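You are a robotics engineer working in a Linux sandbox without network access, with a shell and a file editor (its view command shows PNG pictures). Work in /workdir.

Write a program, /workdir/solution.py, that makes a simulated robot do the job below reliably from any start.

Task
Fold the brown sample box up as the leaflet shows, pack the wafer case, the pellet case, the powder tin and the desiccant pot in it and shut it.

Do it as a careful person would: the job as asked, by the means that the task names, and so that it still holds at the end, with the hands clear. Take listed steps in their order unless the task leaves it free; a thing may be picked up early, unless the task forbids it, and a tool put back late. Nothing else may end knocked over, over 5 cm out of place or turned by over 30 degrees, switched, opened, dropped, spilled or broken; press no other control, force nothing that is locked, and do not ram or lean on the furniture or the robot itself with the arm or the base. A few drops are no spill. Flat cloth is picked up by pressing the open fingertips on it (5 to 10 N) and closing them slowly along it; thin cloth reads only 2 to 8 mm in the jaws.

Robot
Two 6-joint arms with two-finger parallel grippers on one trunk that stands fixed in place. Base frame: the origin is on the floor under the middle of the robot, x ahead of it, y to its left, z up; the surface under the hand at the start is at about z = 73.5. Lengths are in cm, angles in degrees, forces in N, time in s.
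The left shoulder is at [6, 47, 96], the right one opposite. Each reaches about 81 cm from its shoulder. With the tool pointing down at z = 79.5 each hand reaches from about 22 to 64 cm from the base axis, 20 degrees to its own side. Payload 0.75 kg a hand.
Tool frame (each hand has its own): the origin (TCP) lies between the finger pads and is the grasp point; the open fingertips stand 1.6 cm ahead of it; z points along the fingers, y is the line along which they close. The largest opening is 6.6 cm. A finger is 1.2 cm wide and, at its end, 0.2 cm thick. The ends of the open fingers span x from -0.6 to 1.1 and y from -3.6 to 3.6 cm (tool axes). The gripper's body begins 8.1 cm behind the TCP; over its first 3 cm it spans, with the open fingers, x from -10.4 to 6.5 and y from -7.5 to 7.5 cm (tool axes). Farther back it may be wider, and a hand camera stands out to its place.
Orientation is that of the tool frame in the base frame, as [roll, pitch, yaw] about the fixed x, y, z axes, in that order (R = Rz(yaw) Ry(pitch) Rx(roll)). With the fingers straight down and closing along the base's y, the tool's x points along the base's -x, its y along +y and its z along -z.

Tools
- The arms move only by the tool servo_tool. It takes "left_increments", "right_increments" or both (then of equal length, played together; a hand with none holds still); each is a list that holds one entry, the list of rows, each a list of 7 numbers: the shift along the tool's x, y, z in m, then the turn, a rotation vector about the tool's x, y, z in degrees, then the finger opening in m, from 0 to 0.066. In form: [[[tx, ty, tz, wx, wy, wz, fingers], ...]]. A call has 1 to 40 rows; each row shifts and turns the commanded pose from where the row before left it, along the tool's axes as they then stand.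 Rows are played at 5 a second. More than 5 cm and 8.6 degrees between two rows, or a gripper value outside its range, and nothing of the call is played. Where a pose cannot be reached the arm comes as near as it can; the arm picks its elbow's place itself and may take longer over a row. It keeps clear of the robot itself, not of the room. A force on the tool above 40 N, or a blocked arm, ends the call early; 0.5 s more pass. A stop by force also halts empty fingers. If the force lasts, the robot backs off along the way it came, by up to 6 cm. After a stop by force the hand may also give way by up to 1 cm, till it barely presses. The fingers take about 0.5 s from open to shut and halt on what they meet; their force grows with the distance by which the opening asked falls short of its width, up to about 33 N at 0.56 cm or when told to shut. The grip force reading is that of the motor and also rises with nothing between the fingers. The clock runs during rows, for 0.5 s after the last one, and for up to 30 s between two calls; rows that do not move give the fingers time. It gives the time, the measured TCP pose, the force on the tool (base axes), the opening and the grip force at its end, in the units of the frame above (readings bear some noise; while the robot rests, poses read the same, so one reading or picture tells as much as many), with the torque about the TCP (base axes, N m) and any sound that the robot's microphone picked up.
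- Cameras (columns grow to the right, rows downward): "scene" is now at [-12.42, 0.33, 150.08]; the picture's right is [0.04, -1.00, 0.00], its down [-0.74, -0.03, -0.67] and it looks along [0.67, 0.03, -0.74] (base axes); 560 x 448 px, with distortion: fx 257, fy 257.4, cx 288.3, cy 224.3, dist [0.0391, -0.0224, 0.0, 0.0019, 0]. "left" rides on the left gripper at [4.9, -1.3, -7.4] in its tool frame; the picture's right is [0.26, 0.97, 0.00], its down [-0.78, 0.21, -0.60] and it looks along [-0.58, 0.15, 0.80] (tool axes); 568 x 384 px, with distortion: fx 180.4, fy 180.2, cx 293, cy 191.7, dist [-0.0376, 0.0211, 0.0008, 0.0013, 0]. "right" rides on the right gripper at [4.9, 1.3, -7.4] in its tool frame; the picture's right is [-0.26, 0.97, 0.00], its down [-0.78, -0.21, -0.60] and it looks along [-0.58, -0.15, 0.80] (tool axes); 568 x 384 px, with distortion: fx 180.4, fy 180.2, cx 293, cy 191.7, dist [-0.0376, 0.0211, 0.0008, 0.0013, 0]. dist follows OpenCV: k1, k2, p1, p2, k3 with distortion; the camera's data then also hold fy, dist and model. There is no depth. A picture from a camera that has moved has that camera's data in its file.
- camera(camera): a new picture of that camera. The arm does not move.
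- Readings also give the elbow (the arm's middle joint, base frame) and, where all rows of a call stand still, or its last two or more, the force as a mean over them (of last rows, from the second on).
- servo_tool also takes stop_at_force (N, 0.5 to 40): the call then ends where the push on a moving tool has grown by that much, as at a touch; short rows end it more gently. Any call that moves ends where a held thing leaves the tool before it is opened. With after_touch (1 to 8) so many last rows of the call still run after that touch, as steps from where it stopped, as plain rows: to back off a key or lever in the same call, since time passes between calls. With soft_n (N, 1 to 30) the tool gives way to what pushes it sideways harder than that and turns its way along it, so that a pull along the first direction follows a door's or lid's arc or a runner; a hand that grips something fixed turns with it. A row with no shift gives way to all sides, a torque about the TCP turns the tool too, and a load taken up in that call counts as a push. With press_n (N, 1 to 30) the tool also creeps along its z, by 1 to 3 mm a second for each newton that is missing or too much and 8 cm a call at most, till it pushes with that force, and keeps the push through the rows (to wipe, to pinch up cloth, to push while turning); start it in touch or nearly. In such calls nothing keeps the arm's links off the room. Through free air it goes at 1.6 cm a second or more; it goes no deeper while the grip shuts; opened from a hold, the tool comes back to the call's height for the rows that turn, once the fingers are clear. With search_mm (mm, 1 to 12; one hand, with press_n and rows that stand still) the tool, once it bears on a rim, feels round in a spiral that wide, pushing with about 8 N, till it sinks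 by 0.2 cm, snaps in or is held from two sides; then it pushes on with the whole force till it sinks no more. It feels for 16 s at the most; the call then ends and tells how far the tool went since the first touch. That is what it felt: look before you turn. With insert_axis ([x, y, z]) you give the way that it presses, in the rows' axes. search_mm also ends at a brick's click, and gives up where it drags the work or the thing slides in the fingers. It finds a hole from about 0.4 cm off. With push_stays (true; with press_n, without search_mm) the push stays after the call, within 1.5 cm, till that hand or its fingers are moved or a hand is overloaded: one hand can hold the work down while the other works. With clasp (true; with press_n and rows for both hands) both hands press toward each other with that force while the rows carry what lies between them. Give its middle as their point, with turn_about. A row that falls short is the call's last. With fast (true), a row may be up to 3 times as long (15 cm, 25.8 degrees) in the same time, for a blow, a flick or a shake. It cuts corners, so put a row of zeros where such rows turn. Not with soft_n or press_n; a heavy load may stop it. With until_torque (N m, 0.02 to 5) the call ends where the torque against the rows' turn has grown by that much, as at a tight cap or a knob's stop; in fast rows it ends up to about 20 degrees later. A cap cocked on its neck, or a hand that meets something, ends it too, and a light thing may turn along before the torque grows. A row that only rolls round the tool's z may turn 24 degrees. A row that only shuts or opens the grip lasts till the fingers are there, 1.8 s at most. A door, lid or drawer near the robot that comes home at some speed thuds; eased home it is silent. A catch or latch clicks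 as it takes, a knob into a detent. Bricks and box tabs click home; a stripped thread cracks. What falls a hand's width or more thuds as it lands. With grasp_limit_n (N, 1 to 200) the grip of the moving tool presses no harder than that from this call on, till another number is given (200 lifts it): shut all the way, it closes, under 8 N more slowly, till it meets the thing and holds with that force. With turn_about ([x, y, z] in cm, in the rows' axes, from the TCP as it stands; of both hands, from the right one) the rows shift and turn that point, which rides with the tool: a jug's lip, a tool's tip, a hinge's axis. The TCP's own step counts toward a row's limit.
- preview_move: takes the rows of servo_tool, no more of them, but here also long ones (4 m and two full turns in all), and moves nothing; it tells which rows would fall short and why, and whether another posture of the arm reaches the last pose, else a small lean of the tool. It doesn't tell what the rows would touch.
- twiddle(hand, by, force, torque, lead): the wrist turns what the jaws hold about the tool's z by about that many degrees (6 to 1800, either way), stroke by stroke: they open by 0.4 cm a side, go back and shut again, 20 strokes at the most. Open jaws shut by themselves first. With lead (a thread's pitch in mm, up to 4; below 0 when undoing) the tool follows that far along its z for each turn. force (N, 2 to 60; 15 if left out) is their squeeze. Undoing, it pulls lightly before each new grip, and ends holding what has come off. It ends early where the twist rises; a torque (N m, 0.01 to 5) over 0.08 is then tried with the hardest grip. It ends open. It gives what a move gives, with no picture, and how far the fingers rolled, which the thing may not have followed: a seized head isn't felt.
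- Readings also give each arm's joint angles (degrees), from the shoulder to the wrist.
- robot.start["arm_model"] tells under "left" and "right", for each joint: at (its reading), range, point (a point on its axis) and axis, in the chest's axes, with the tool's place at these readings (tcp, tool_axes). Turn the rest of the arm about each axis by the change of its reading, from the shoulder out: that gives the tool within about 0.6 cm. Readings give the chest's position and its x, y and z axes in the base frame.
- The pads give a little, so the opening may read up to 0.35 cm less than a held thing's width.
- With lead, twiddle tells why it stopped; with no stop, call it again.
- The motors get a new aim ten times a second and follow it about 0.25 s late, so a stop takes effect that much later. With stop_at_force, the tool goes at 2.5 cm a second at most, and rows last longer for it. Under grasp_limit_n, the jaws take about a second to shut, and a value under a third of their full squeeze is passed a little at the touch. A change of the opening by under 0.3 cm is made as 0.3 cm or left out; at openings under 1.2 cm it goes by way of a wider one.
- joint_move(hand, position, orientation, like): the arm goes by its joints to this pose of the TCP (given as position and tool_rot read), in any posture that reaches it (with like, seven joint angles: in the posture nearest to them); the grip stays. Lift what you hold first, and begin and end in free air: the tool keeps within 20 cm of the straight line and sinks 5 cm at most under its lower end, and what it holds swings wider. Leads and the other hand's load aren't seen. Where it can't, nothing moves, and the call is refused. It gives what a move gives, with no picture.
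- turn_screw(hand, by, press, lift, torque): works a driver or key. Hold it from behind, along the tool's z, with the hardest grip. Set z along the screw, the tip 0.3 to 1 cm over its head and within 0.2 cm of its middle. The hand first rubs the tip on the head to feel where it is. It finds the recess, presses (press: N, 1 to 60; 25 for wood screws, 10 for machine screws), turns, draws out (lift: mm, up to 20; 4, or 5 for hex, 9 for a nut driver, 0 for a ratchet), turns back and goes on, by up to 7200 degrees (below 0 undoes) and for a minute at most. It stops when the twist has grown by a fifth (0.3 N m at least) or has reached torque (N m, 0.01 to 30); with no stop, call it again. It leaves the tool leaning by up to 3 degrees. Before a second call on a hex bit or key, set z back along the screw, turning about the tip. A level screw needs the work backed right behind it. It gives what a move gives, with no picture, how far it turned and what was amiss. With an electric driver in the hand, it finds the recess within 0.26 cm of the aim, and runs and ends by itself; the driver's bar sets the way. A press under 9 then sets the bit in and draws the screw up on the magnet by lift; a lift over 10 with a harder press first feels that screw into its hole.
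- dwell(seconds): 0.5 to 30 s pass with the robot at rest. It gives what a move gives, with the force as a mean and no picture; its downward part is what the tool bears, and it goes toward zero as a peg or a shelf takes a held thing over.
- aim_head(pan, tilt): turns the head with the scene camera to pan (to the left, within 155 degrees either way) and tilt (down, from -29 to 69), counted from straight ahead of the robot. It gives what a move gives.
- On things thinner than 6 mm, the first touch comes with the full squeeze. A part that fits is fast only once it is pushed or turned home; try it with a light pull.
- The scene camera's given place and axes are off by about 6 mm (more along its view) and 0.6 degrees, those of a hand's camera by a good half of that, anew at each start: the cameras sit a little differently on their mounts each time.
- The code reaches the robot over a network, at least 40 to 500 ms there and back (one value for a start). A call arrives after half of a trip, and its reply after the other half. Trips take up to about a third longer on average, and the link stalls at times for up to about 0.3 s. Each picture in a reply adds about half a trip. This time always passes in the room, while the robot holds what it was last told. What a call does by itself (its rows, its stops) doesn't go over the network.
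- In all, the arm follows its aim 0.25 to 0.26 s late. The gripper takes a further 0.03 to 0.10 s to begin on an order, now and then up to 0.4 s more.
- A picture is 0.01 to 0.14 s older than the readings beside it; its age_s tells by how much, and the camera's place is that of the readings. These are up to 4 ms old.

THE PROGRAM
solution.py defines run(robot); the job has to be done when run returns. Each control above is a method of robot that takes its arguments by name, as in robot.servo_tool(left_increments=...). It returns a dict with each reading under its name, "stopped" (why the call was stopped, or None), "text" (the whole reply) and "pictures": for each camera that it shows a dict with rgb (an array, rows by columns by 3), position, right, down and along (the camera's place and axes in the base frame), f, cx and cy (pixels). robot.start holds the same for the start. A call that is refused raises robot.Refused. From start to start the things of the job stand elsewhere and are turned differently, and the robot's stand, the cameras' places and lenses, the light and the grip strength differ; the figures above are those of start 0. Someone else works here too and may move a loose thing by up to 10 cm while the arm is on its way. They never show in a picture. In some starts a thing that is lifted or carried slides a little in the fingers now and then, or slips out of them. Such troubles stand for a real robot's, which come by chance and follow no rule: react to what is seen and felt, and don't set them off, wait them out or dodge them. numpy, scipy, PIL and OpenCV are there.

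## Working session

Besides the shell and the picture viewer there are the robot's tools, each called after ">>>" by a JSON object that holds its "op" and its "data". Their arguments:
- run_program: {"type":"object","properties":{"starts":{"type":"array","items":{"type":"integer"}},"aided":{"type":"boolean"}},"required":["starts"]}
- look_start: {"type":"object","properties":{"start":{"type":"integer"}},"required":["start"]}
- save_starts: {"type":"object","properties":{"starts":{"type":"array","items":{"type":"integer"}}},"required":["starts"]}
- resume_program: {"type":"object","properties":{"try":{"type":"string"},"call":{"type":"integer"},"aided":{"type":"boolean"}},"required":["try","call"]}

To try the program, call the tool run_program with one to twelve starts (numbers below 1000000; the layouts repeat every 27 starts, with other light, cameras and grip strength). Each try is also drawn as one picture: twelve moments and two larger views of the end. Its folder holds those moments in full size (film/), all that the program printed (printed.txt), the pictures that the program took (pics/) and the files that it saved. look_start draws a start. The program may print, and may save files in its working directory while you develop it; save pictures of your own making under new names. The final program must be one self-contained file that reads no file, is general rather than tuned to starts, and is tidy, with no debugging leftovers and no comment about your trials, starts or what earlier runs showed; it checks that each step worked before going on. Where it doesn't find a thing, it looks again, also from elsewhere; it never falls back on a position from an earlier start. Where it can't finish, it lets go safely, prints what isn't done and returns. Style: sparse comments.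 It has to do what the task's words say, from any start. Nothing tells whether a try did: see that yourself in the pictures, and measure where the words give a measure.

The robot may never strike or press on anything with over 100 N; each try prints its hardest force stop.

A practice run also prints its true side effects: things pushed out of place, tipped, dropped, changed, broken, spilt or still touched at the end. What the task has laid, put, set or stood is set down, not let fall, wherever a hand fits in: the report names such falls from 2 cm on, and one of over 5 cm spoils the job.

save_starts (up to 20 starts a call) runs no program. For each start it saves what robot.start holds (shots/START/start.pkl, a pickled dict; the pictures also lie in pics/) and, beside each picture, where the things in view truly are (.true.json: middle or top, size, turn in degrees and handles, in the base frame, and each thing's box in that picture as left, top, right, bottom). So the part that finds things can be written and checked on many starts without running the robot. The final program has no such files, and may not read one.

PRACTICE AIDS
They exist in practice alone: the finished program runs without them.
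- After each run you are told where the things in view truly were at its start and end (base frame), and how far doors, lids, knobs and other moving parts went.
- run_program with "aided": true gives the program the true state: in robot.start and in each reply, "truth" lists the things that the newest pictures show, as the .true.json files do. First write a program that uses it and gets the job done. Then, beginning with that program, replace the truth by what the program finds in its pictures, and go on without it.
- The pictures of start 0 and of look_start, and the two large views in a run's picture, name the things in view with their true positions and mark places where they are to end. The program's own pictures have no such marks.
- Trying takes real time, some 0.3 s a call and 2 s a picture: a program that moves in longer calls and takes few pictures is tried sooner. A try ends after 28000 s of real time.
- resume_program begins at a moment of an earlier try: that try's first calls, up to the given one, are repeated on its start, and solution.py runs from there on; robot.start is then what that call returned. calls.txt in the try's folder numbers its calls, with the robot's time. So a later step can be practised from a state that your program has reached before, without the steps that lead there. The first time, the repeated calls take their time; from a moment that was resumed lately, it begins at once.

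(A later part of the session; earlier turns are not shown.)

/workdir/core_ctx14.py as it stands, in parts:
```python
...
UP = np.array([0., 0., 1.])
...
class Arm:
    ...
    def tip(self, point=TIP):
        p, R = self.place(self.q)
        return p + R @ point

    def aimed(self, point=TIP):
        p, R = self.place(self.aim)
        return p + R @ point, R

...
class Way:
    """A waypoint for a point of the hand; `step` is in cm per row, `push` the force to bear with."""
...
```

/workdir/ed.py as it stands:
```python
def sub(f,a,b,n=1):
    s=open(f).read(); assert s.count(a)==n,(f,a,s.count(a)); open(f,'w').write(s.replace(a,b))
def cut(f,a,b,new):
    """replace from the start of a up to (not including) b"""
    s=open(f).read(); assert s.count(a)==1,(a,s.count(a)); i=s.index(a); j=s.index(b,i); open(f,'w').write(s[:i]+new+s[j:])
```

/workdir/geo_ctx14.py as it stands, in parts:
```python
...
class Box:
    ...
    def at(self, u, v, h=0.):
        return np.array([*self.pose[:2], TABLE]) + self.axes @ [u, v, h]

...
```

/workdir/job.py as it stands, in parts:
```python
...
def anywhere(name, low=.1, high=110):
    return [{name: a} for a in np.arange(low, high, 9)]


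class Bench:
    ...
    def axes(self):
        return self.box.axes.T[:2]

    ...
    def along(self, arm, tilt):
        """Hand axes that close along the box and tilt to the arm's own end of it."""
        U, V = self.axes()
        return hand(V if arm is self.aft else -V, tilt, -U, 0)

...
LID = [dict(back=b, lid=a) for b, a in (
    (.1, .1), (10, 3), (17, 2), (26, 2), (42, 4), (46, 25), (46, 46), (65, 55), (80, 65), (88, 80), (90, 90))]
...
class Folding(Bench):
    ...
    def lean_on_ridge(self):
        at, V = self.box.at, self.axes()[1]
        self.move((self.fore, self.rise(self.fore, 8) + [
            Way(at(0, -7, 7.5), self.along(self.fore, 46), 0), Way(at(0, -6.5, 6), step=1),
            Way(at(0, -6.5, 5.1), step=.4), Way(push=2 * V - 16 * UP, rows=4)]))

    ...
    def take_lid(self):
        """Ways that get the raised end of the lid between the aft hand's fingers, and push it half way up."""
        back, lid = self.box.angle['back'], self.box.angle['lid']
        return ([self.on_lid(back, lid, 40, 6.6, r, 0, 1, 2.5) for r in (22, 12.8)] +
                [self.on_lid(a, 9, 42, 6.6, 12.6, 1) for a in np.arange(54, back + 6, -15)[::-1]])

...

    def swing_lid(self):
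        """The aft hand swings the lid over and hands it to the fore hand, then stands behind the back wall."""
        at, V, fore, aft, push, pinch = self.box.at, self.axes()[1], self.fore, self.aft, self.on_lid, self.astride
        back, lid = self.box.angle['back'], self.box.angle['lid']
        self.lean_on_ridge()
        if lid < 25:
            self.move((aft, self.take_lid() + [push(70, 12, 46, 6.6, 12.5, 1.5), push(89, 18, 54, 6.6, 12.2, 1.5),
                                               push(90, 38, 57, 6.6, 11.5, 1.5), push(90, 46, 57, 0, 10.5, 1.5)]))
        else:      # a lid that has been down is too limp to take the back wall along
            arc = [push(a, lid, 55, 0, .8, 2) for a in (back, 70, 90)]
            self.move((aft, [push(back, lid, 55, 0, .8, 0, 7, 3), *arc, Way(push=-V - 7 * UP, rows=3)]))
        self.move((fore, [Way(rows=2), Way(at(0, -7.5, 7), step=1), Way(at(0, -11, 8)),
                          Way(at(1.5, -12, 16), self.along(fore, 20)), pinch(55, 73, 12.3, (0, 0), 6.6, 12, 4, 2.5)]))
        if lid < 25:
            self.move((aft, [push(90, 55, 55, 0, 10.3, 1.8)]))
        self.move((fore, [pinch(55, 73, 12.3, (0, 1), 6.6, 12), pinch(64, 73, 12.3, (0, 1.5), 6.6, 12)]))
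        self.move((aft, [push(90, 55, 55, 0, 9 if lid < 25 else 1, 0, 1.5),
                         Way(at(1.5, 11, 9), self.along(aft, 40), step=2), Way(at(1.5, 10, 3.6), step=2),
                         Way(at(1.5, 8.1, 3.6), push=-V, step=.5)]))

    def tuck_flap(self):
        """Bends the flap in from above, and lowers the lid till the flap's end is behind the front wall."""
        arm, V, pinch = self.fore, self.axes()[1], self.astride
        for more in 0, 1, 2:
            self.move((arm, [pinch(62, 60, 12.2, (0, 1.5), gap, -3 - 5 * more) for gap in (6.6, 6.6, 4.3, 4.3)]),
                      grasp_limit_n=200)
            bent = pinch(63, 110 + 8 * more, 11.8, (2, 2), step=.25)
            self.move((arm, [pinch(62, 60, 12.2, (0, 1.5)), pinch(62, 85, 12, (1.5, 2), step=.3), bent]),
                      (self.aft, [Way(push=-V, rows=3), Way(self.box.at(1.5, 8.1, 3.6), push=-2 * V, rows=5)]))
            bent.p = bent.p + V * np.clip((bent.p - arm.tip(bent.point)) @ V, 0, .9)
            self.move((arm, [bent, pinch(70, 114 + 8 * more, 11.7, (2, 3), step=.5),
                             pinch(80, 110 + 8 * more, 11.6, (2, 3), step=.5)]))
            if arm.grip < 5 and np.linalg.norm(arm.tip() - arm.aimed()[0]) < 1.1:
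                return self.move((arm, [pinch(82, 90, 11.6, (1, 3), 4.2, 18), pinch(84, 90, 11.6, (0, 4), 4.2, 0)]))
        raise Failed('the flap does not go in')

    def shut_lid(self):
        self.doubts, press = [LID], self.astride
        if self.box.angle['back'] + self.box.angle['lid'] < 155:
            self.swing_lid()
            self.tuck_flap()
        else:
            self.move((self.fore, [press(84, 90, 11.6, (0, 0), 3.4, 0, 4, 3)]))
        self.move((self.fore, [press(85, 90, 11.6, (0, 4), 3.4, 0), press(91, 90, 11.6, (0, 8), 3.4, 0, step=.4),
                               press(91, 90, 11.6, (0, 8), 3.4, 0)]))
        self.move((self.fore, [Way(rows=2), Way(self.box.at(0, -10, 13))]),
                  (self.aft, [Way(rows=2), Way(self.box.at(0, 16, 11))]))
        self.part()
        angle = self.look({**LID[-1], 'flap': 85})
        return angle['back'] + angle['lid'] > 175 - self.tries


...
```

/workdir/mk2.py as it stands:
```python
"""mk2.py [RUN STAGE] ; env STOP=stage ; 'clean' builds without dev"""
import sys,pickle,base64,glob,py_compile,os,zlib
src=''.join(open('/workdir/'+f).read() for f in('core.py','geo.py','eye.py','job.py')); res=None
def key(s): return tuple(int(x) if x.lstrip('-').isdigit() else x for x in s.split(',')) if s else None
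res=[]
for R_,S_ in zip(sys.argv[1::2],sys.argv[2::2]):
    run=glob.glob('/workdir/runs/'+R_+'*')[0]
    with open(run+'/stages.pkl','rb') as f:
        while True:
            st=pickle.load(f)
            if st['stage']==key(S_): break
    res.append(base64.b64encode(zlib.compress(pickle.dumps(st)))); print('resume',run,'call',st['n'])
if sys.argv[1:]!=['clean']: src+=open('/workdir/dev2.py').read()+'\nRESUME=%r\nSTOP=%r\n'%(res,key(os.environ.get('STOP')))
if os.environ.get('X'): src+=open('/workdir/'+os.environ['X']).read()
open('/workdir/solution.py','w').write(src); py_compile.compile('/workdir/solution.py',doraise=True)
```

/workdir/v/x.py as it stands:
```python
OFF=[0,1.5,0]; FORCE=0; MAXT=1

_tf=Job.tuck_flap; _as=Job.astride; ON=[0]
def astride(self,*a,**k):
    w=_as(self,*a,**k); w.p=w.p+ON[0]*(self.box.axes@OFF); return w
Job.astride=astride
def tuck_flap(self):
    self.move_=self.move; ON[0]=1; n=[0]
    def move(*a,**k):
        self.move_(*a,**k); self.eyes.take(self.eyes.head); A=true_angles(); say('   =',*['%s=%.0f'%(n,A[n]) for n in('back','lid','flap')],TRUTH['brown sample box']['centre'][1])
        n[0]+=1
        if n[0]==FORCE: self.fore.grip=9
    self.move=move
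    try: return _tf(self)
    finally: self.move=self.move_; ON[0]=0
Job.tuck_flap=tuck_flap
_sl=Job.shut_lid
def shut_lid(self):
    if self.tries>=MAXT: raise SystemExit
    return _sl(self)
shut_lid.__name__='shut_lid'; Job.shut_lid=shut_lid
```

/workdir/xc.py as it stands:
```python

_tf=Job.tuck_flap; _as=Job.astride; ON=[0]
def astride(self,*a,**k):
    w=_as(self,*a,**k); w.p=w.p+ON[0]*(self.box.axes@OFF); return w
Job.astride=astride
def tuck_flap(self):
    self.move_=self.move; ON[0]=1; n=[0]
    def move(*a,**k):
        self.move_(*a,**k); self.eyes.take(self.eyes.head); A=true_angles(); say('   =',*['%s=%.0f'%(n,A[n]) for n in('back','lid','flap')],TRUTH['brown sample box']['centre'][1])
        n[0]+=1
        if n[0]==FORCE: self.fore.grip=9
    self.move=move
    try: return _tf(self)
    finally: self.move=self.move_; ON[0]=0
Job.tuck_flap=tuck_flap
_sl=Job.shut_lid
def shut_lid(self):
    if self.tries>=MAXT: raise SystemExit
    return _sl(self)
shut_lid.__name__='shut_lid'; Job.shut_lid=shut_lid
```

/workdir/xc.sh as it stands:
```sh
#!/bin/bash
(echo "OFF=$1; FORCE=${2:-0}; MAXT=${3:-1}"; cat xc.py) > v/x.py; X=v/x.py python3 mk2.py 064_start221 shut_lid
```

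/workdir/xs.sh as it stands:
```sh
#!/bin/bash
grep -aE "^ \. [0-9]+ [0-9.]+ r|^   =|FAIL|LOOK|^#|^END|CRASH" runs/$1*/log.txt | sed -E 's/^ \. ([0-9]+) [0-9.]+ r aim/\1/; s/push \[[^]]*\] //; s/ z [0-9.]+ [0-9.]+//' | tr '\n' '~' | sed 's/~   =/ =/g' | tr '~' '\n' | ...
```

>>> {"op": "resume_program", "data": {"try": "064_start221", "call": 498, "aided": true}}

```text
start 221: the program ran to its end; ended at 967 s after 21 calls; force stops 0; side effects: none; picture: runs/069_start221/film.png
truly, at the start (base frame, cm): brown sample box middle [46.3, 3.4, 73.6], turned 3.0 degrees; wafer case middle [40.8, 45.2, 74.4], turned -163.0 degrees; brown sample box inside top [46.3, 3.6, 73.8], turned 3.0 degrees; pellet case middle [55.6, 37.8, 74.4], turned 36.0 degrees; powder tin middle [46.0, -20.0, 74.5], turned -151.0 degrees; desiccant pot middle [34.8, -15.5, 74.5], turned 0.0 degrees; brown sample box lid middle [45.5, 23.0, 73.6], turned to 0.0 degrees (shut 90.0, open 0.0); brown sample box left lid wing middle [35.9, 22.9, 73.6], turned to 0.0 degrees (shut 90.0, open 0.0); brown sample box lid flap middle [45.1, 32.1, 73.6], turned to 0.0 degrees (shut 90.0, open 0.0); brown sample box back wall middle [45.9, 13.5, 73.6], turned to -0.0 degrees (shut 90.0, open 0.0); brown sample box left back ear middle [35.4, 12.9, 73.6], turned to 0.0 degrees (shut 90.0, open 0.0); brown sample box right lid wing middle [55.0, 23.7, 73.6], turned to 0.0 degrees (shut 90.0, open 0.0); brown sample box right back ear middle [56.4, 13.9, 73.6], turned to 0.0 degrees (shut 90.0, open 0.0); brown sample box left front ear middle [36.3, -7.3, 73.6], turned to -0.0 degrees (shut 90.0, open 0.0); brown sample box left side middle [35.8, 2.9, 73.6], turned to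 -0.0 degrees (shut 90.0, open 0.0); brown sample box front wall middle [46.8, -6.7, 73.6], turned to -0.0 degrees (shut 90.0, open 0.0)
truly, at the end (base frame, cm): brown sample box middle [43.0, -4.5, 73.6], turned 0.0 degrees; brown sample box wall top middle [42.9, -11.8, 78.5], turned to 87.0 degrees (shut 90.0, open 0.0); brown sample box front wall middle [42.9, -12.1, 76.1], turned to 89.4 degrees (shut 90.0, open 0.0); relief valve middle [63.0, 66.5, 75.5], turned 180.0 degrees; brown sample box inner wall middle [42.9, -11.4, 76.1], turned to 92.1 degrees (shut 90.0, open 0.0); brown sample box lid flap middle [42.9, -11.0, 76.8], turned to 87.8 degrees (shut 90.0, open 0.0); column lid middle [56.1, 74.5, 74.5], turned 180.0 degrees
truly, parts that move: brown sample box lid turns from 90 (shut) to 0 (open) degrees: 0 at the start, 0 to 92.3 on the way, 91.6 at the end; brown sample box left lid wing turns from 90 (shut) to 0 (open) degrees: 0 at the start, 0 to 90.4 on the way, 89.5 at the end; brown sample box lid flap turns from 90 (shut) to 0 (open) degrees: 0 at the start, 0 to 129 on the way, 87.8 at the end; brown sample box back wall turns from 90 (shut) to 0 (open) degrees: -0 at the start, -0 to 90.5 on the way, 87.3 at the end; brown sample box left back ear turns from 90 (shut) to 0 (open) degrees: 0 at the start, 0 to 90 on the way, 89.4 at the end; brown sample box right lid wing turns from 90 (shut) to 0 (open) degrees: 0 at the start, 0 to 90.2 on the way, 89.5 at the end; brown sample box right back ear turns from 90 (shut) to 0 (open) degrees: 0 at the start, 0 to 90 on the way, 89.4 at the end; brown sample box left front ear turns from 90 (shut) to 0 (open) degrees: -0 at the start, -0 to 90 on the way, 89.6 at the end
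The box is folded, packed and shut.
```

```bash
cd /workdir; ./xs.sh 069 | tail -11
```

```text
503 [ 1.5  -6.41  9.93] err [-0.27  0.14 -0.39] F [2. 3. 3.] gap 6.61 0.0
505 [ 1.5  -3.53 11.05] err [ 0.07 -0.34 -0.34] F [ -8. -10.  -0.] gap 4.34 0.2 = back=84 lid=66 flap=64 -4.0
507 [ 1.5  -2.54  9.71] err [ 0.37 -0.8  -0.88] F [10.  1. -1.] gap 3.39 1.5 = back=85 lid=75 flap=117 -3.5
509 [ 1.5  -3.34  6.04] err [-0.2  -0.   -0.49] F [ 1. -1.  4.] gap 3.33 2.7 = back=86 lid=84 flap=129 -3.7
511 [ 1.5  -4.38  6.46] err [-0.27 -0.04 -0.65] F [-8. -6.  2.] gap 4.2 0.1 = back=88 lid=87 flap=91 -3.8
513 [ 1.5  -5.59  5.04] err [-0.43  0.25 -0.28] F [ 3.  4. 16.] gap 3.46 0.3
514 [ -0. -10.  13.] err [-0.04  0.1  -0.54] F [ 8.  7. -3.] gap 3.43 0.1
515 [ -2.99 -12.    12.  ] err [-0.07  0.09 -0.31] F [ 8.  5. -2.] gap 3.43 0.1
LOOK 518 3 0.61 [42.8 -4.6 -0.8] d [-0.2 -0.1 -0.8] back=87/87 lid=91/92 nFE=84/90 nBE=84/89 fFE=82/90 fBE=84/89
519 [-10.16 -42.59  22.5 ] err [0.06 0.22 0.12] F [ 6. -0. -0.] gap 6.58 0.0
END 966.6 front=89 top=87 inner=92 back=87 lid=92 flap=88 nS=89 nFE=90 nBE=89 nW=90 fS=89 fFE=90 fBE=89 fW=90 pel[2.7 4.  1.2] des[ 3.4 -2.2
```

```bash
cd /workdir; cat > e.py <<'EOF'
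from ed import *
cut('job.py',"            bent = pinch(63, 110","            if arm.grip < 5 and np","""            bent = pinch(61, 120 + 8 * more, 11.4, (2, 2), step=.25)
            self.move((arm, [pinch(62, 60, 12.2, (0, 1.5)), pinch(61, 88, 11.9, (1.5, 2), step=.3), bent]),
                      (self.aft, [Way(push=-V, rows=3), Way(self.box.at(1.5, 8.1, 3.6), push=-2 * V, rows=5)]))
            bent.p = bent.p + V * np.clip((bent.p - arm.tip(bent.point)) @ V, 0, .6)
            self.move((arm, [bent, pinch(69, 127 + 8 * more, 11.1, (2, 3), step=.5),
                             pinch(80, 117 + 8 * more, 11.2, (2, 3), step=.5)]))
""")
sub('job.py',"        self.doubts, press = [LID], self.astride","        self.doubts, press = [LID, anywhere('flap', -26.9, 100)], self.astride")
EOF
python3 e.py; sed -i 's/self.move_=self.move; ON\[0\]=1;/self.move_=self.move; ON[0]=self.tries==0;/' xc.py; ./xc.sh "[0,-1.9,0]" 0 3
```

```text
resume /workdir/runs/064_start221 call 498
```

>>> {"op": "resume_program", "data": {"try": "064_start221", "call": 498, "aided": true}}

```text
start 221: the program ran to its end; ended at 1028 s after 58 calls; force stops 0; side effects: none; picture: runs/070_start221/film.png
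truly, at the start (base frame, cm): brown sample box middle [46.3, 3.4, 73.6], turned 3.0 degrees; wafer case middle [40.8, 45.2, 74.4], turned -163.0 degrees; brown sample box inside top [46.3, 3.6, 73.8], turned 3.0 degrees; pellet case middle [55.6, 37.8, 74.4], turned 36.0 degrees; powder tin middle [46.0, -20.0, 74.5], turned -151.0 degrees; desiccant pot middle [34.8, -15.5, 74.5], turned 0.0 degrees; brown sample box lid middle [45.5, 23.0, 73.6], turned to 0.0 degrees (shut 90.0, open 0.0); brown sample box left lid wing middle [35.9, 22.9, 73.6], turned to 0.0 degrees (shut 90.0, open 0.0); brown sample box lid flap middle [45.1, 32.1, 73.6], turned to 0.0 degrees (shut 90.0, open 0.0); brown sample box back wall middle [45.9, 13.5, 73.6], turned to -0.0 degrees (shut 90.0, open 0.0); brown sample box left back ear middle [35.4, 12.9, 73.6], turned to 0.0 degrees (shut 90.0, open 0.0); brown sample box right lid wing middle [55.0, 23.7, 73.6], turned to 0.0 degrees (shut 90.0, open 0.0); brown sample box right back ear middle [56.4, 13.9, 73.6], turned to 0.0 degrees (shut 90.0, open 0.0); brown sample box left front ear middle [36.3, -7.3, 73.6], turned to -0.0 degrees (shut 90.0, open 0.0); brown sample box left side middle [35.8, 2.9, 73.6], turned to -0.0 degrees (shut 90.0, open 0.0); brown sample box front wall middle [46.8, -6.7, 73.6], turned to -0.0 degrees (shut 90.0, open 0.0)
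truly, at the end (base frame, cm): brown sample box middle [42.8, -9.6, 73.6], turned 2.0 degrees; wafer case middle [39.4, -5.9, 74.7], turned 92.0 degrees; brown sample box inside top [42.8, -9.5, 73.8], turned 2.0 degrees; pellet case middle [45.1, -5.6, 74.7], turned -86.0 degrees; powder tin middle [39.8, -12.0, 74.8], turned -94.0 degrees; desiccant pot middle [46.1, -11.8, 74.8], turned 45.0 degrees; brown sample box wall top middle [43.1, -17.0, 78.5], turned to 86.8 degrees (shut 90.0, open 0.0); brown sample box front wall middle [43.2, -17.3, 76.1], turned to 89.4 degrees (shut 90.0, open 0.0); brown sample box left front ear middle [37.9, -17.2, 76.1], turned to 89.6 degrees (shut 90.0, open 0.0); brown sample box inner wall middle [43.1, -16.6, 76.1], turned to 92.3 degrees (shut 90.0, open 0.0); brown sample box left side middle [34.7, -10.0, 76.1], turned to 89.2 degrees (shut 90.0, open 0.0); brown sample box right side middle [51.0, -9.3, 76.1], turned to 89.2 degrees (shut 90.0, open 0.0); brown sample box lid flap middle [42.5, -1.3, 92.1], turned to 60.2 degrees (shut 90.0, open 0.0); brown sample box left lid wing middle [34.8, -1.2, 84.3], turned to 90.4 degrees (shut 90.0, open 0.0); brown sample box left back ear middle [37.0, -2.5, 76.1], turned to 88.1 degrees (shut 90.0, open 0.0); brown sample box lid middle [42.4, 1.0, 84.1], turned to 50.8 degrees (shut 90.0, open 0.0)
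truly, parts that move: brown sample box lid turns from 90 (shut) to 0 (open) degrees: 0 at the start, 0 to 91.3 on the way, 50.8 at the end; brown sample box left lid wing turns from 90 (shut) to 0 (open) degrees: 0 at the start, 0 to 90.8 on the way, 90.4 at the end; brown sample box lid flap turns from 90 (shut) to 0 (open) degrees: 0 at the start, 0 to 115.6 on the way, 60.2 at the end; brown sample box back wall turns from 90 (shut) to 0 (open) degrees: -0 at the start, -0 to 90.5 on the way, 43.3 at the end; brown sample box left back ear turns from 90 (shut) to 0 (open) degrees: 0 at the start, 0 to 90 on the way, 88.1 at the end; brown sample box right lid wing turns from 90 (shut) to 0 (open) degrees: 0 at the start, 0 to 90.5 on the way, 90.5 at the end; brown sample box right back ear turns from 90 (shut) to 0 (open) degrees: 0 at the start, 0 to 90 on the way, 85.6 at the end; brown sample box left front ear turns from 90 (shut) to 0 (open) degrees: -0 at the start, -0 to 90.7 on the way, 89.6 at the end
```

```bash
cd /workdir; ./xs.sh 070 | tail -n +3
```

```text
503 [ 1.5  -6.41  9.93] err [-0.33  0.16 -0.39] F [3. 2. 3.] gap 6.61 0.1
505 [ 1.5  -6.93 11.05] err [-0.09 -0.1  -0.35] F [-8. -8. -0.] gap 4.27 0.0 = back=90 lid=62 flap=52 -5.7
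507 [ 1.5  -5.35  9.98] err [-0.24  0.01 -0.75] F [ 8.  4. -2.] gap 3.11 0.5 = back=88 lid=70 flap=76 -3.9
509 [ 1.5  -6.37  6.03] err [0.21 0.38 0.99] F [-4. -5. 19.] gap 3.43 0.1 = back=86 lid=80 flap=76 -3.8
511 [ 1.5  -7.78  6.46] err [-0.33  0.12 -0.44] F [-8. -5.  3.] gap 4.17 0.2 = back=90 lid=85 flap=41 -3.8
513 [ 1.5  -5.59  5.04] err [ 0.18 -0.42  0.23] F [-2. -3. 19.] gap 3.39 0.2
514 [ -0. -10.  13.] err [-0.11 -0.02 -0.65] F [ 8.  7. -2.] gap 3.43 0.0
515 [ -2.99 -12.    12.  ] err [-0.08  0.06 -0.36] F [ 8.  5. -1.] gap 3.43 0.0
LOOK 518 3 0.57 [42.7 -4.  -1.1] d [-0.3 -0.1 -1.1] back=46/82 lid=50/50 flap=84/27 nFE=84/90 nBE=84/88 fFE=82/90 fBE=84/89
519 [-0.  -6.5  5.1] err [ 0.03 -0.09 -0.26] F [ 3.  2. 16.] gap 0.0 17.1
521 [ 1.5  -5.95 15.56] err [-0.18  0.05 -0.25] F [-7. -6. -1.] gap 6.61 0.1
522 [ 1.5  -6.41  9.93] err [-0.27  0.11 -0.34] F [2. 2. 3.] gap 6.61 0.0
524 [ 1.5  -5.03 11.05] err [-0.1  -0.12 -0.5 ] F [-8. -9. -0.] gap 4.3 0.1 = back=52 lid=49 flap=27 -6.3
526 [ 1.5  -3.45  9.98] err [-0.68  0.35 -0.99] F [ 9.  6. -3.] gap 3.11 0.1 = back=52 lid=49 flap=27 -6.4
528 [ 1.5  -4.47  6.03] err [-0.65  0.3  -0.55] F [2. 1. 2.] gap 3.39 0.1 = back=52 lid=49 flap=27 -6.4
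530 [ 1.5  -5.88  6.46] err [-0.26 -0.28 -0.69] F [-7. -8.  1.] gap 4.2 0.0 = back=52 lid=49 flap=27 -6.5
532 [ 1.5  -5.59  5.04] err [-0.32 -0.46 -1.17] F [1. 1. 2.] gap 3.39 0.1
533 [ -0. -10.  13.] err [-0.15  0.01 -0.6 ] F [ 9.  7. -1.] gap 3.39 0.2
534 [ -2.51 -12.    12.  ] err [-0.18  0.04 -0.39] F [ 8.  5. -2.] gap 3.39 0.1
LOOK 537 3 0.55 [42.6 -6.6  1.5] d [-0.3 -0.1 -0.5] back=48/52 lid=50/49 flap=90/27 nFE=84/90 nBE=84/88 fFE=82/90
538 [ 0.  -6.5  5.1] err [-0.03  0.04 -0.22] F [ 4.  0. 17.] gap 0.0 17.8
540 [ 1.5  -5.95 15.56] err [-0.28  0.08 -0.25] F [-7. -6. -1.] gap 6.61 0.0
541 [ 1.5  -6.41  9.93] err [ 0.15 -0.11 -0.15] F [ 2. -1.  6.] gap 6.58 0.1
543 [ 1.5  -5.03 11.05] err [-0.27 -0.05 -0.52] F [-8. -6. -0.] gap 4.34 0.1 = back=43 lid=51 flap=116 -9.3
545 [ 1.5  -3.45  9.98] err [-0.6   0.39 -0.82] F [ 9.  5. -3.] gap 3.15 0.1 = back=43 lid=51 flap=116 -9.5
547 [ 1.5  -4.47  6.03] err [-0.56  0.39 -0.56] F [0. 1. 3.] gap 3.36 0.0 = back=43 lid=51 flap=116 -9.6
549 [ 1.5  -5.88  6.46] err [-0.35 -0.07 -0.69] F [-7. -6.  1.] gap 4.17 0.1 = back=43 lid=51 flap=116 -9.6
551 [ 1.5  -5.59  5.04] err [-0.43 -0.37 -1.22] F [2. 1. 2.] gap 3.36 0.0
552 [ -0. -10.  13.] err [-0.13 -0.07 -0.52] F [ 8.  6. -2.] gap 3.36 0.0
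553 [ -2.9 -12.   12. ] err [-0.09  0.   -0.35] F [ 8.  3. -2.] gap 3.36 0.0
LOOK 556 3 0.55 [42.6 -9.7  1.9] d [-0.2 -0.1 -0.1] back=43/43 lid=51/51 flap=69/60 nFE=84/90 nBE=84/88 fFE=83/90
END 1027.4 front=89 top=87 inner=92 back=43 lid=51 flap=60 nS=89 nFE=90 nBE=88 nW=90 fS=89 fFE=90 fBE=86 fW=90 pel[2.7 4.1 1.2] des[ 3.5 -2.
```

```bash
cd /workdir; awk '/^ \. 519/{p=1} /^ \. 524/{p=0} /^ \. 538/{p=1} /^ \. 543/{p=0} p' runs/070_start221/log.txt | cut -c1-150; ls runs/070_start221/film; python3 - <<'EOF'
import cv2,numpy as np,glob
fs=sorted(glob.glob('/workdir/runs/070_start221/pics/*scene.png')); print([f[-13:-10] for f in fs])
ims=[cv2.resize(cv2.imread(f)[170:330,280:480],None,fx=2.4,fy=2.4,interpolation=cv2.INTER_CUBIC) for f in (fs[-15+0:][i] for i in (2,3,4,5,9,10))]
cv2.imwrite('/workdir/v/a.png',np.vstack([np.hstack(ims[:3]),np.hstack(ims[3:])]))
EOF
```

```text
 . 519 967.5 r aim [-0.  -6.5  5.1] err [ 0.03 -0.09 -0.26] push [  0.   2. -16.] F [ 3.  2. 16.] gap 0.0 17.1 z 4.84 4.84
 : 519 back=49 nBE=88 fBE=86
 . 520 971.7 l aim [-2.    7.18  5.6 ] err [ 0.06  0.45 -0.78] push [-0. -1. -7.] F [1. 1. 8.] gap 0.0 19.9 z 4.82 4.82
 : 520 back=90 lid=52 nBE=90 fBE=90
 . 521 975.1 r aim [ 1.5  -5.95 15.56] err [-0.18  0.05 -0.25] push [0. 0. 0.] F [-7. -6. -1.] gap 6.61 0.1 z 14.64 15.97
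 : 521 back=62 nBE=88 fBE=87
 . 522 977.1 r aim [ 1.5  -6.41  9.93] err [-0.27  0.11 -0.34] push [ 0.  0. -2.] F [2. 2. 3.] gap 6.61 0.0 z 8.92 10.25
 . 523 980.1 l aim [1.5 8.1 3.6] err [-0.03  0.1  -0.49] push [-0. -1.  0.] F [-6.  6.  2.] gap 0.0 19.6 z 3.11 3.11
 : 523 back=52 lid=51
 . 538 999.4 r aim [ 0.  -6.5  5.1] err [-0.03  0.04 -0.22] push [ -0.   2. -16.] F [ 4.  0. 17.] gap 0.0 17.8 z 4.88 4.88
 . 539 1003.8 l aim [-2.    7.17  5.6 ] err [ 0.11  0.49 -0.73] push [ 0. -1. -7.] F [2. 0. 8.] gap 0.0 19.7 z 4.87 4.87
 : 539 back=90 lid=51 fBE=90
 . 540 1007.2 r aim [ 1.5  -5.95 15.56] err [-0.28  0.08 -0.25] push [0. 0. 0.] F [-7. -6. -1.] gap 6.61 0.0 z 14.65 15.98
 : 540 back=88
 . 541 1009.2 r aim [ 1.5  -6.41  9.93] err [ 0.15 -0.11 -0.15] push [ 0.  0. -2.] F [ 2. -1.  6.] gap 6.58 0.1 z 9.10 10.45
 : 541 back=74 lid=58 flap=116
 . 542 1012.2 l aim [1.5 8.1 3.6] err [ 0.2   0.23 -0.33] push [ 0. -1.  0.] F [-5.  5.  4.] gap 0.0 19.6 z 3.27 3.27
 : 542 back=43 lid=51 fBE=86
00_926s.png
01_949s.png
02_951s.png
03_957s.png
04_963s.png
05_985s.png
06_987s.png
07_995s.png
08_1014s.png
09_1020s.png
10_1022s.png
11_1028s.png
['552', '560', '562', '564', '566', '572', '579', '581', '583', '585', '591', '598', '600', '602', '604', '610']
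```

View /workdir/v/a.png

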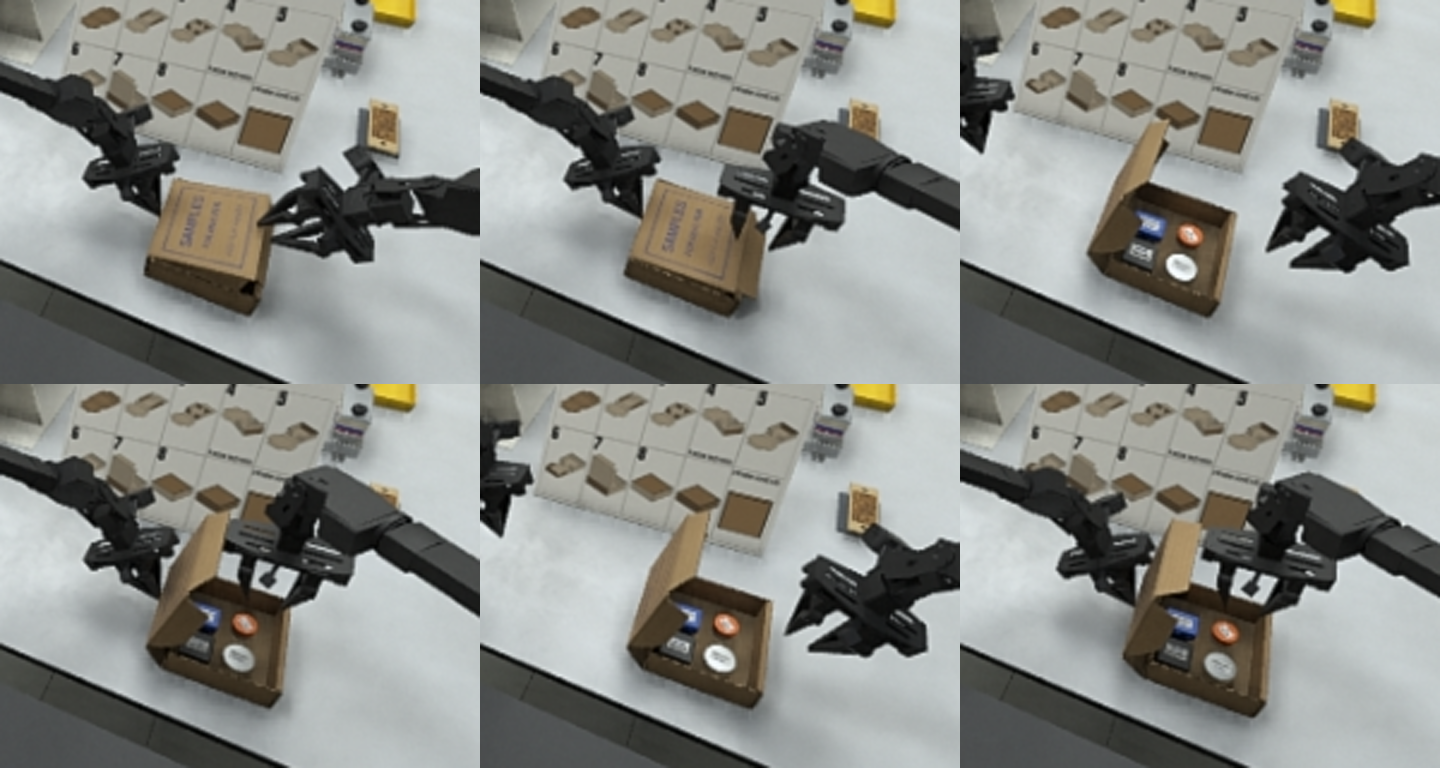

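```bash
cd /workdir; cat > e.py <<'EOF'
from ed import *
cut('job.py',"    def swing_lid(self):","            if arm.grip < 5 and np",'''    def swing_lid(self):
        """The aft hand swings the lid over and hands it to the fore hand, then stands behind the back wall.

        A lid that has been down is too limp to keep the back wall up, so the aft hand then bears on that wall."""
        at, V, fore, aft, push, pinch = self.box.at, self.axes()[1], self.fore, self.aft, self.on_lid, self.astride
        back, lid = self.box.angle['back'], self.box.angle['lid']
        over = [Way(rows=2), Way(at(0, -7.5, 7), step=1), Way(at(0, -11, 8)), Way(at(1.5, -12, 16), self.along(fore, 20))]
        self.lean_on_ridge()
        if lid > 25:
            arc = [push(a, lid, 50, 0, 1.3, 2) for a in (back, 70, 90)]
            self.move((aft, [push(back, lid, 50, 0, 1.3, 0, 7, 3), *arc, Way(push=-3 * V - 16 * UP, rows=4)]))
            return self.move((fore, over + [pinch(53, 73, 11.3, (0, 0), 6.6, 5, 4, 2.5), pinch(53, 73, 11.3, (0, 1), 6.6, 5),
                                            pinch(64, 73, 12.3, (0, 1.5), 6.6, 5)]))
        self.move((aft, self.take_lid() + [push(70, 12, 46, 6.6, 12.5, 1.5), push(89, 18, 54, 6.6, 12.2, 1.5),
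                                           push(90, 38, 57, 6.6, 11.5, 1.5), push(90, 46, 57, 0, 10.5, 1.5)]))
        self.move((fore, over + [pinch(55, 73, 12.3, (0, 0), 6.6, 12, 4, 2.5)]))
        self.move((aft, [push(90, 55, 55, 0, 10.3, 1.8)]))
        self.move((fore, [pinch(55, 73, 12.3, (0, 1), 6.6, 12), pinch(64, 73, 12.3, (0, 1.5), 6.6, 12)]))
        self.move((aft, [push(90, 55, 55, 0, 9, 0, 1.5), Way(at(1.5, 11, 9), self.along(aft, 40), step=2),
                         Way(at(1.5, 10, 3.6), step=2), Way(at(1.5, 8.1, 3.6), push=-V, step=.5)]))

    def tuck_flap(self):
        """Bends the flap in from above, and lowers the lid till the flap's end is behind the front wall."""
        arm, V, pinch, hold = self.fore, self.axes()[1], self.astride, self.aft.push
        for more in 0, 1, 2:
            self.move((arm, [pinch(62, 60, 12.2, (0, 1.5), gap, -3 - 5 * more) for gap in (6.6, 6.6, 4.3, 4.3)]),
                      grasp_limit_n=200)
            bent = pinch(61, 120 + 6 * more, 11.4, (2, 2), step=.25)
            self.move((arm, [pinch(62, 60, 12.2, (0, 1.5)), pinch(61, 88, 11.9, (1.5, 2), step=.3), bent]),
                      (self.aft, [Way(push=hold, rows=3), Way(push=hold - V, rows=5)]))
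            bent.p = bent.p + V * np.clip((bent.p - arm.tip(bent.point)) @ V, 0, .6)
            self.move((arm, [bent, pinch(69, 127 + 6 * more, 11.1, (2, 3), step=.5),
                             pinch(80, 117 + 6 * more, 11.2, (2, 3), step=.5)]))
''')
sub('job.py',"np.linalg.norm(arm.tip() - arm.aimed()[0]) < 1.1:","(arm.tip() - arm.aimed()[0])[2] < .65:")
sub('job.py',"        self.doubts, press = [LID, anywhere('flap', -26.9, 100)], self.astride","        self.doubts, press = [LID], self.astride")
EOF
python3 e.py; sed -i 's/self.move_=self.move; ON\[0\]=self.tries==0;/self.move_=self.move; ON[0]=self.tries==0;/' xc.py; ./xc.sh "[0,-2.2,0]" 0 3
```

```text
resume /workdir/runs/064_start221 call 498
```

>>> {"op": "resume_program", "data": {"try": "064_start221", "call": 498, "aided": true}}

```text
start 221: the program ran to its end; ended at 1020 s after 54 calls; force stops 0; side effects: none; picture: runs/071_start221/film.png
truly, at the start (base frame, cm): brown sample box middle [46.3, 3.4, 73.6], turned 3.0 degrees; wafer case middle [40.8, 45.2, 74.4], turned -163.0 degrees; brown sample box inside top [46.3, 3.6, 73.8], turned 3.0 degrees; pellet case middle [55.6, 37.8, 74.4], turned 36.0 degrees; powder tin middle [46.0, -20.0, 74.5], turned -151.0 degrees; desiccant pot middle [34.8, -15.5, 74.5], turned 0.0 degrees; brown sample box lid middle [45.5, 23.0, 73.6], turned to 0.0 degrees (shut 90.0, open 0.0); brown sample box left lid wing middle [35.9, 22.9, 73.6], turned to 0.0 degrees (shut 90.0, open 0.0); brown sample box lid flap middle [45.1, 32.1, 73.6], turned to 0.0 degrees (shut 90.0, open 0.0); brown sample box back wall middle [45.9, 13.5, 73.6], turned to -0.0 degrees (shut 90.0, open 0.0); brown sample box left back ear middle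 [35.4, 12.9, 73.6], turned to 0.0 degrees (shut 90.0, open 0.0); brown sample box right lid wing middle [55.0, 23.7, 73.6], turned to 0.0 degrees (shut 90.0, open 0.0); brown sample box right back ear middle [56.4, 13.9, 73.6], turned to 0.0 degrees (shut 90.0, open 0.0); brown sample box left front ear middle [36.3, -7.3, 73.6], turned to -0.0 degrees (shut 90.0, open 0.0); brown sample box left side middle [35.8, 2.9, 73.6], turned to -0.0 degrees (shut 90.0, open 0.0); brown sample box front wall middle [46.8, -6.7, 73.6], turned to -0.0 degrees (shut 90.0, open 0.0)
truly, at the end (base frame, cm): brown sample box middle [42.7, -3.7, 73.6], turned 0.0 degrees; wafer case middle [39.5, 0.0, 74.7], turned 90.0 degrees; brown sample box inside top [42.7, -3.6, 73.8], turned 0.0 degrees; pellet case middle [45.2, 0.0, 74.7], turned -88.0 degrees; powder tin middle [39.6, -6.0, 74.8], turned -96.0 degrees; desiccant pot middle [45.9, -6.1, 74.8], turned 42.0 degrees; brown sample box wall top middle [42.7, -11.1, 78.5], turned to 88.9 degrees (shut 90.0, open 0.0); brown sample box front wall middle [42.7, -11.4, 76.1], turned to 89.4 degrees (shut 90.0, open 0.0); brown sample box inner wall middle [42.7, -10.7, 76.1], turned to 90.2 degrees (shut 90.0, open 0.0); brown sample box left front ear middle [37.4, -11.1, 76.1], turned to 89.6 degrees (shut 90.0, open 0.0); brown sample box left side middle [34.5, -3.7, 76.1], turned to 89.2 degrees (shut 90.0, open 0.0); brown sample box right side middle [50.9, -3.8, 76.1], turned to 89.2 degrees (shut 90.0, open 0.0); brown sample box lid flap middle [42.7, 2.9, 93.1], turned to 4.0 degrees (shut 90.0, open 0.0); brown sample box left lid wing middle [35.0, 3.5, 84.1], turned to 88.4 degrees (shut 90.0, open 0.0); brown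 sample box lid middle [42.7, 5.3, 84.3], turned to 54.2 degrees (shut 90.0, open 0.0); brown sample box right lid wing middle [50.5, 3.4, 84.1], turned to 88.4 degrees (shut 90.0, open 0.0)
truly, parts that move: brown sample box lid turns from 90 (shut) to 0 (open) degrees: 0 at the start, 0 to 92.5 on the way, 54.2 at the end; brown sample box left lid wing turns from 90 (shut) to 0 (open) degrees: 0 at the start, 0 to 90.4 on the way, 88.4 at the end; brown sample box lid flap turns from 90 (shut) to 0 (open) degrees: 0 at the start, -22.6 to 68.6 on the way, 4 at the end; brown sample box back wall turns from 90 (shut) to 0 (open) degrees: -0 at the start, -0 to 90.5 on the way, 84.4 at the end; brown sample box left back ear turns from 90 (shut) to 0 (open) degrees: 0 at the start, 0 to 90 on the way, 88.2 at the end; brown sample box right lid wing turns from 90 (shut) to 0 (open) degrees: 0 at the start, 0 to 90.2 on the way, 88.4 at the end; brown sample box right back ear turns from 90 (shut) to 0 (open) degrees: 0 at the start, 0 to 90 on the way, 86.3 at the end; brown sample box left front ear turns from 90 (shut) to 0 (open) degrees: -0 at the start, -0 to 90.6 on the way, 89.6 at the end
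```

```bash
cd /workdir; ./xs.sh 071 | tail -n +4
```

```text
505 [ 1.5  -7.23 11.05] err [-0.04 -0.29 -0.36] F [-8. -8.  0.] gap 4.3 0.7 = back=89 lid=63 flap=53 -6.6
507 [ 1.5  -5.65  9.98] err [-0.38  0.06 -0.74] F [ 9.  5. -3.] gap 3.11 0.9 = back=88 lid=71 flap=69 -3.8
509 [ 1.5  -6.67  6.03] err [-0.01 -0.01 -0.01] F [ 0. -3.  9.] gap 3.36 0.1 = back=90 lid=82 flap=61 -3.7
511 [ 1.5  -8.08  6.46] err [-0.35  0.12 -0.45] F [-7. -4.  2.] gap 4.2 0.7 = back=90 lid=85 flap=40 -3.8
513 [ 1.5  -5.59  5.04] err [ 0.3  -0.6   0.23] F [-0. -2. 22.] gap 3.25 0.0
514 [ -0. -10.  13.] err [-0.08  0.02 -0.6 ] F [ 9.  8. -4.] gap 3.36 0.2
515 [ -2.99 -12.    12.  ] err [-0.06 -0.07 -0.34] F [ 8.  5. -2.] gap 3.36 0.0
LOOK 518 3 0.56 [42.7 -4.  -0.6] d [-0.3 -0.2 -0.6] back=46/59 lid=50/50 flap=85/25 nFE=84/90 nBE=84/89 fFE=82/90 fBE=84/89
519 [ 0.  -6.5  5.1] err [ 0.03 -0.1  -0.27] F [ 4.  1. 16.] gap 0.0 19.4
521 [ 1.5  -6.47 10.32] err [-0.2  -0.02 -0.91] F [10.  8. -1.] gap 6.61 0.0
522 [ 1.5  -5.03 11.05] err [-0.15 -0.07 -0.49] F [-8. -9. -0.] gap 4.3 0.0 = back=87 lid=90 flap=22 -3.8
524 [ 1.5  -3.45  9.98] err [-0.65  0.39 -0.96] F [ 9.  6. -3.] gap 3.11 0.1 = back=87 lid=90 flap=22 -3.8
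526 [ 1.5  -4.47  6.03] err [-0.42  0.74  0.39] F [-1. -2. 11.] gap 3.29 0.0 = back=87 lid=92 flap=-16 -3.8
528 [ 1.5  -5.88  6.46] err [-0.29 -0.2  -0.73] F [-8. -8.  2.] gap 4.2 0.2 = back=88 lid=91 flap=1 -3.8
530 [ 1.5  -5.59  5.04] err [-0.12 -0.37  0.18] F [-6. -6. 20.] gap 3.39 0.1
531 [ -0. -10.  13.] err [-0.13  0.02 -0.47] F [ 8.  6. -1.] gap 3.39 0.6
532 [ -2.53 -12.    12.  ] err [-0.09 -0.04 -0.26] F [ 7.  4. -2.] gap 3.39 0.0
LOOK 535 3 0.56 [42.5 -3.9 -0.5] d [-0.4 -0.1 -0.5] back=47/84 lid=49/54 flap=85/5 nFE=84/90 nBE=84/88 fFE=82/90
536 [-0.  -6.5  5.1] err [-0.07 -0.06 -0.27] F [ 1. -0. 18.] gap 0.0 18.2
538 [ 1.5  -6.47 10.32] err [-0.23 -0.16 -0.97] F [ 9.  9. -2.] gap 6.61 0.0
539 [ 1.5  -5.03 11.05] err [-0.12 -0.12 -0.49] F [-9. -9. -0.] gap 4.34 0.0 = back=87 lid=92 flap=-2 -3.7
541 [ 1.5  -3.45  9.98] err [-0.72  0.37 -0.91] F [ 8.  6. -3.] gap 3.15 0.0 = back=87 lid=92 flap=-2 -3.7
543 [ 1.5  -4.47  6.03] err [-0.63  0.77  0.25] F [-0. -2. 10.] gap 3.25 0.1 = back=87 lid=92 flap=-23 -3.7
545 [ 1.5  -5.88  6.46] err [-0.31 -0.23 -0.78] F [-8. -8.  1.] gap 4.23 0.0 = back=88 lid=91 flap=1 -3.7
547 [ 1.5  -5.59  5.04] err [-0.14 -0.17  0.13] F [-2. -2. 22.] gap 3.43 0.4
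548 [ -0. -10.  13.] err [-0.16  0.1  -0.61] F [ 8.  8. -2.] gap 3.43 0.1
549 [ -2.44 -12.    12.  ] err [-0.1   0.08 -0.41] F [ 8.  5. -2.] gap 3.43 0.0
LOOK 552 3 0.55 [42.4 -3.9 -0.7] d [-0.3 -0.2 -0.7] back=47/84 lid=48/54 flap=85/4 nFE=84/90 nBE=84/88 fFE=83/90
END 1019.1 front=89 top=89 inner=90 back=84 lid=54 flap=4 nS=89 nFE=90 nBE=88 nW=88 fS=89 fFE=90 fBE=86 fW=88 pel[2.8 3.9 1.2] des[ 3.6 -2.2
```

```bash
cd /workdir; cat > e.py <<'EOF'
from ed import *
cut('job.py',"    def swing_lid(self):","    def tuck_flap(self):",'''    def swing_lid(self):
        """The aft hand swings the lid over and hands it to the fore hand, then stands behind the back wall."""
        at, V, fore, aft, push, pinch = self.box.at, self.axes()[1], self.fore, self.aft, self.on_lid, self.astride
        back, lid = self.box.angle['back'], self.box.angle['lid']
        self.lean_on_ridge()
        if lid < 25:
            ways = self.take_lid() + [push(70, 12, 46, 6.6, 12.5, 1.5), push(89, 18, 54, 6.6, 12.2, 1.5),
                                      push(90, 38, 57, 6.6, 11.5, 1.5), push(90, 46, 57, 0, 10.5, 1.5)]
            back, lid, r = 90, 55, 12.3
        else:      # a lid that has been down is too limp to take the back wall all the way along
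            ways = [push(back, lid, 55, 0, 10.5, 0, 7, 3), push(back, lid, 55, 0, 10.5, 0),
                    push(62, 60, 55, 0, 10.5, 1), push(70, 66, 55, 0, 10.3, 1.5)]
            back, lid, r = 73, 73, 10.8
        self.move((aft, ways))
        self.move((fore, [Way(rows=2), Way(at(0, -7.5, 7), step=1), Way(at(0, -11, 8)),
                          Way(at(1.5, -12, 16), self.along(fore, 20)), pinch(55, 73, r, (0, 0), 6.6, 12, 4, 2.5)]))
        self.move((aft, [push(back, lid, 55, 0, 10.3, 1.8)]))
        self.move((fore, [pinch(55, 73, r, (0, 1), 6.6, 12), pinch(64, 73, r, (0, 1.5), 6.6, 12)]))
        self.move((aft, [push(back, lid, 55, 0, 9, 0, 1.5), Way(at(1.5, 11.5, 9), self.along(aft, 40), step=2),
                         Way(at(1.5, 10.5, 3.6), step=2), Way(at(1.5, 8.1, 3.6), push=-V, step=.5)]))

''')
sub('job.py',"arm, V, pinch, hold = self.fore, self.axes()[1], self.astride, self.aft.push","arm, V, pinch = self.fore, self.axes()[1], self.astride")
sub('job.py',"[Way(push=hold, rows=3), Way(push=hold - V, rows=5)]","[Way(push=-V, rows=3), Way(push=-2 * V, rows=5)]")
EOF
python3 e.py; ./xc.sh "[0,-2.2,0]" 0 3
```

```text
resume /workdir/runs/064_start221 call 498
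```

>>> {"op": "resume_program", "data": {"try": "064_start221", "call": 498, "aided": true}}

```text
start 221: the program ran to its end; ended at 1032 s after 60 calls; force stops 0; side effects: none; picture: runs/072_start221/film.png
truly, at the start (base frame, cm): brown sample box middle [46.3, 3.4, 73.6], turned 3.0 degrees; wafer case middle [40.8, 45.2, 74.4], turned -163.0 degrees; brown sample box inside top [46.3, 3.6, 73.8], turned 3.0 degrees; pellet case middle [55.6, 37.8, 74.4], turned 36.0 degrees; powder tin middle [46.0, -20.0, 74.5], turned -151.0 degrees; desiccant pot middle [34.8, -15.5, 74.5], turned 0.0 degrees; brown sample box lid middle [45.5, 23.0, 73.6], turned to 0.0 degrees (shut 90.0, open 0.0); brown sample box left lid wing middle [35.9, 22.9, 73.6], turned to 0.0 degrees (shut 90.0, open 0.0); brown sample box lid flap middle [45.1, 32.1, 73.6], turned to 0.0 degrees (shut 90.0, open 0.0); brown sample box back wall middle [45.9, 13.5, 73.6], turned to -0.0 degrees (shut 90.0, open 0.0); brown sample box left back ear middle [35.4, 12.9, 73.6], turned to 0.0 degrees (shut 90.0, open 0.0); brown sample box right lid wing middle [55.0, 23.7, 73.6], turned to 0.0 degrees (shut 90.0, open 0.0); brown sample box right back ear middle [56.4, 13.9, 73.6], turned to 0.0 degrees (shut 90.0, open 0.0); brown sample box left front ear middle [36.3, -7.3, 73.6], turned to -0.0 degrees (shut 90.0, open 0.0); brown sample box left side middle [35.8, 2.9, 73.6], turned to -0.0 degrees (shut 90.0, open 0.0); brown sample box front wall middle [46.8, -6.7, 73.6], turned to -0.0 degrees (shut 90.0, open 0.0)
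truly, at the end (base frame, cm): brown sample box middle [46.1, -9.2, 73.6], turned 14.0 degrees; wafer case middle [42.3, -6.8, 74.7], turned 103.0 degrees; brown sample box inside top [46.1, -9.0, 73.8], turned 14.0 degrees; pellet case middle [47.9, -5.4, 74.7], turned -75.0 degrees; powder tin middle [43.7, -12.2, 74.8], turned -82.0 degrees; desiccant pot middle [49.9, -10.9, 74.8], turned 56.0 degrees; brown sample box wall top middle [48.0, -16.3, 78.5], turned to 89.5 degrees (shut 90.0, open 0.0); brown sample box left front ear middle [42.9, -17.6, 76.1], turned to 89.6 degrees (shut 90.0, open 0.0); brown sample box front wall middle [48.0, -16.6, 76.1], turned to 89.4 degrees (shut 90.0, open 0.0); brown sample box inner wall middle [47.9, -15.9, 76.1], turned to 89.7 degrees (shut 90.0, open 0.0); brown sample box left side middle [38.2, -11.2, 76.1], turned to 89.3 degrees (shut 90.0, open 0.0); brown sample box left lid wing middle [36.8, -4.0, 84.3], turned to 87.4 degrees (shut 90.0, open 0.0); brown sample box lid flap middle [44.7, -3.6, 91.6], turned to 70.2 degrees (shut 90.0, open 0.0); brown sample box lid middle [43.9, -0.3, 84.4], turned to 50.9 degrees (shut 90.0, open 0.0); brown sample box left back ear middle [39.0, -3.4, 76.1], turned to 88.2 degrees (shut 90.0, open 0.0); brown sample box right side middle [54.1, -7.1, 76.1], turned to 89.2 degrees (shut 90.0, open 0.0)
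truly, parts that move: brown sample box lid turns from 90 (shut) to 0 (open) degrees: 0 at the start, 0 to 91.3 on the way, 50.9 at the end; brown sample box left lid wing turns from 90 (shut) to 0 (open) degrees: 0 at the start, 0 to 90.4 on the way, 87.4 at the end; brown sample box lid flap turns from 90 (shut) to 0 (open) degrees: 0 at the start, 0 to 134.6 on the way, 70.2 at the end; brown sample box back wall turns from 90 (shut) to 0 (open) degrees: -0 at the start, -0 to 90.5 on the way, 51.3 at the end; brown sample box left back ear turns from 90 (shut) to 0 (open) degrees: 0 at the start, 0 to 106.8 on the way, 88.2 at the end; brown sample box right lid wing turns from 90 (shut) to 0 (open) degrees: 0 at the start, 0 to 90.2 on the way, 87.4 at the end; brown sample box right back ear turns from 90 (shut) to 0 (open) degrees: 0 at the start, 0 to 103.8 on the way, 86.6 at the end; brown sample box left front ear turns from 90 (shut) to 0 (open) degrees: -0 at the start, -0 to 90.9 on the way, 89.6 at the end
```

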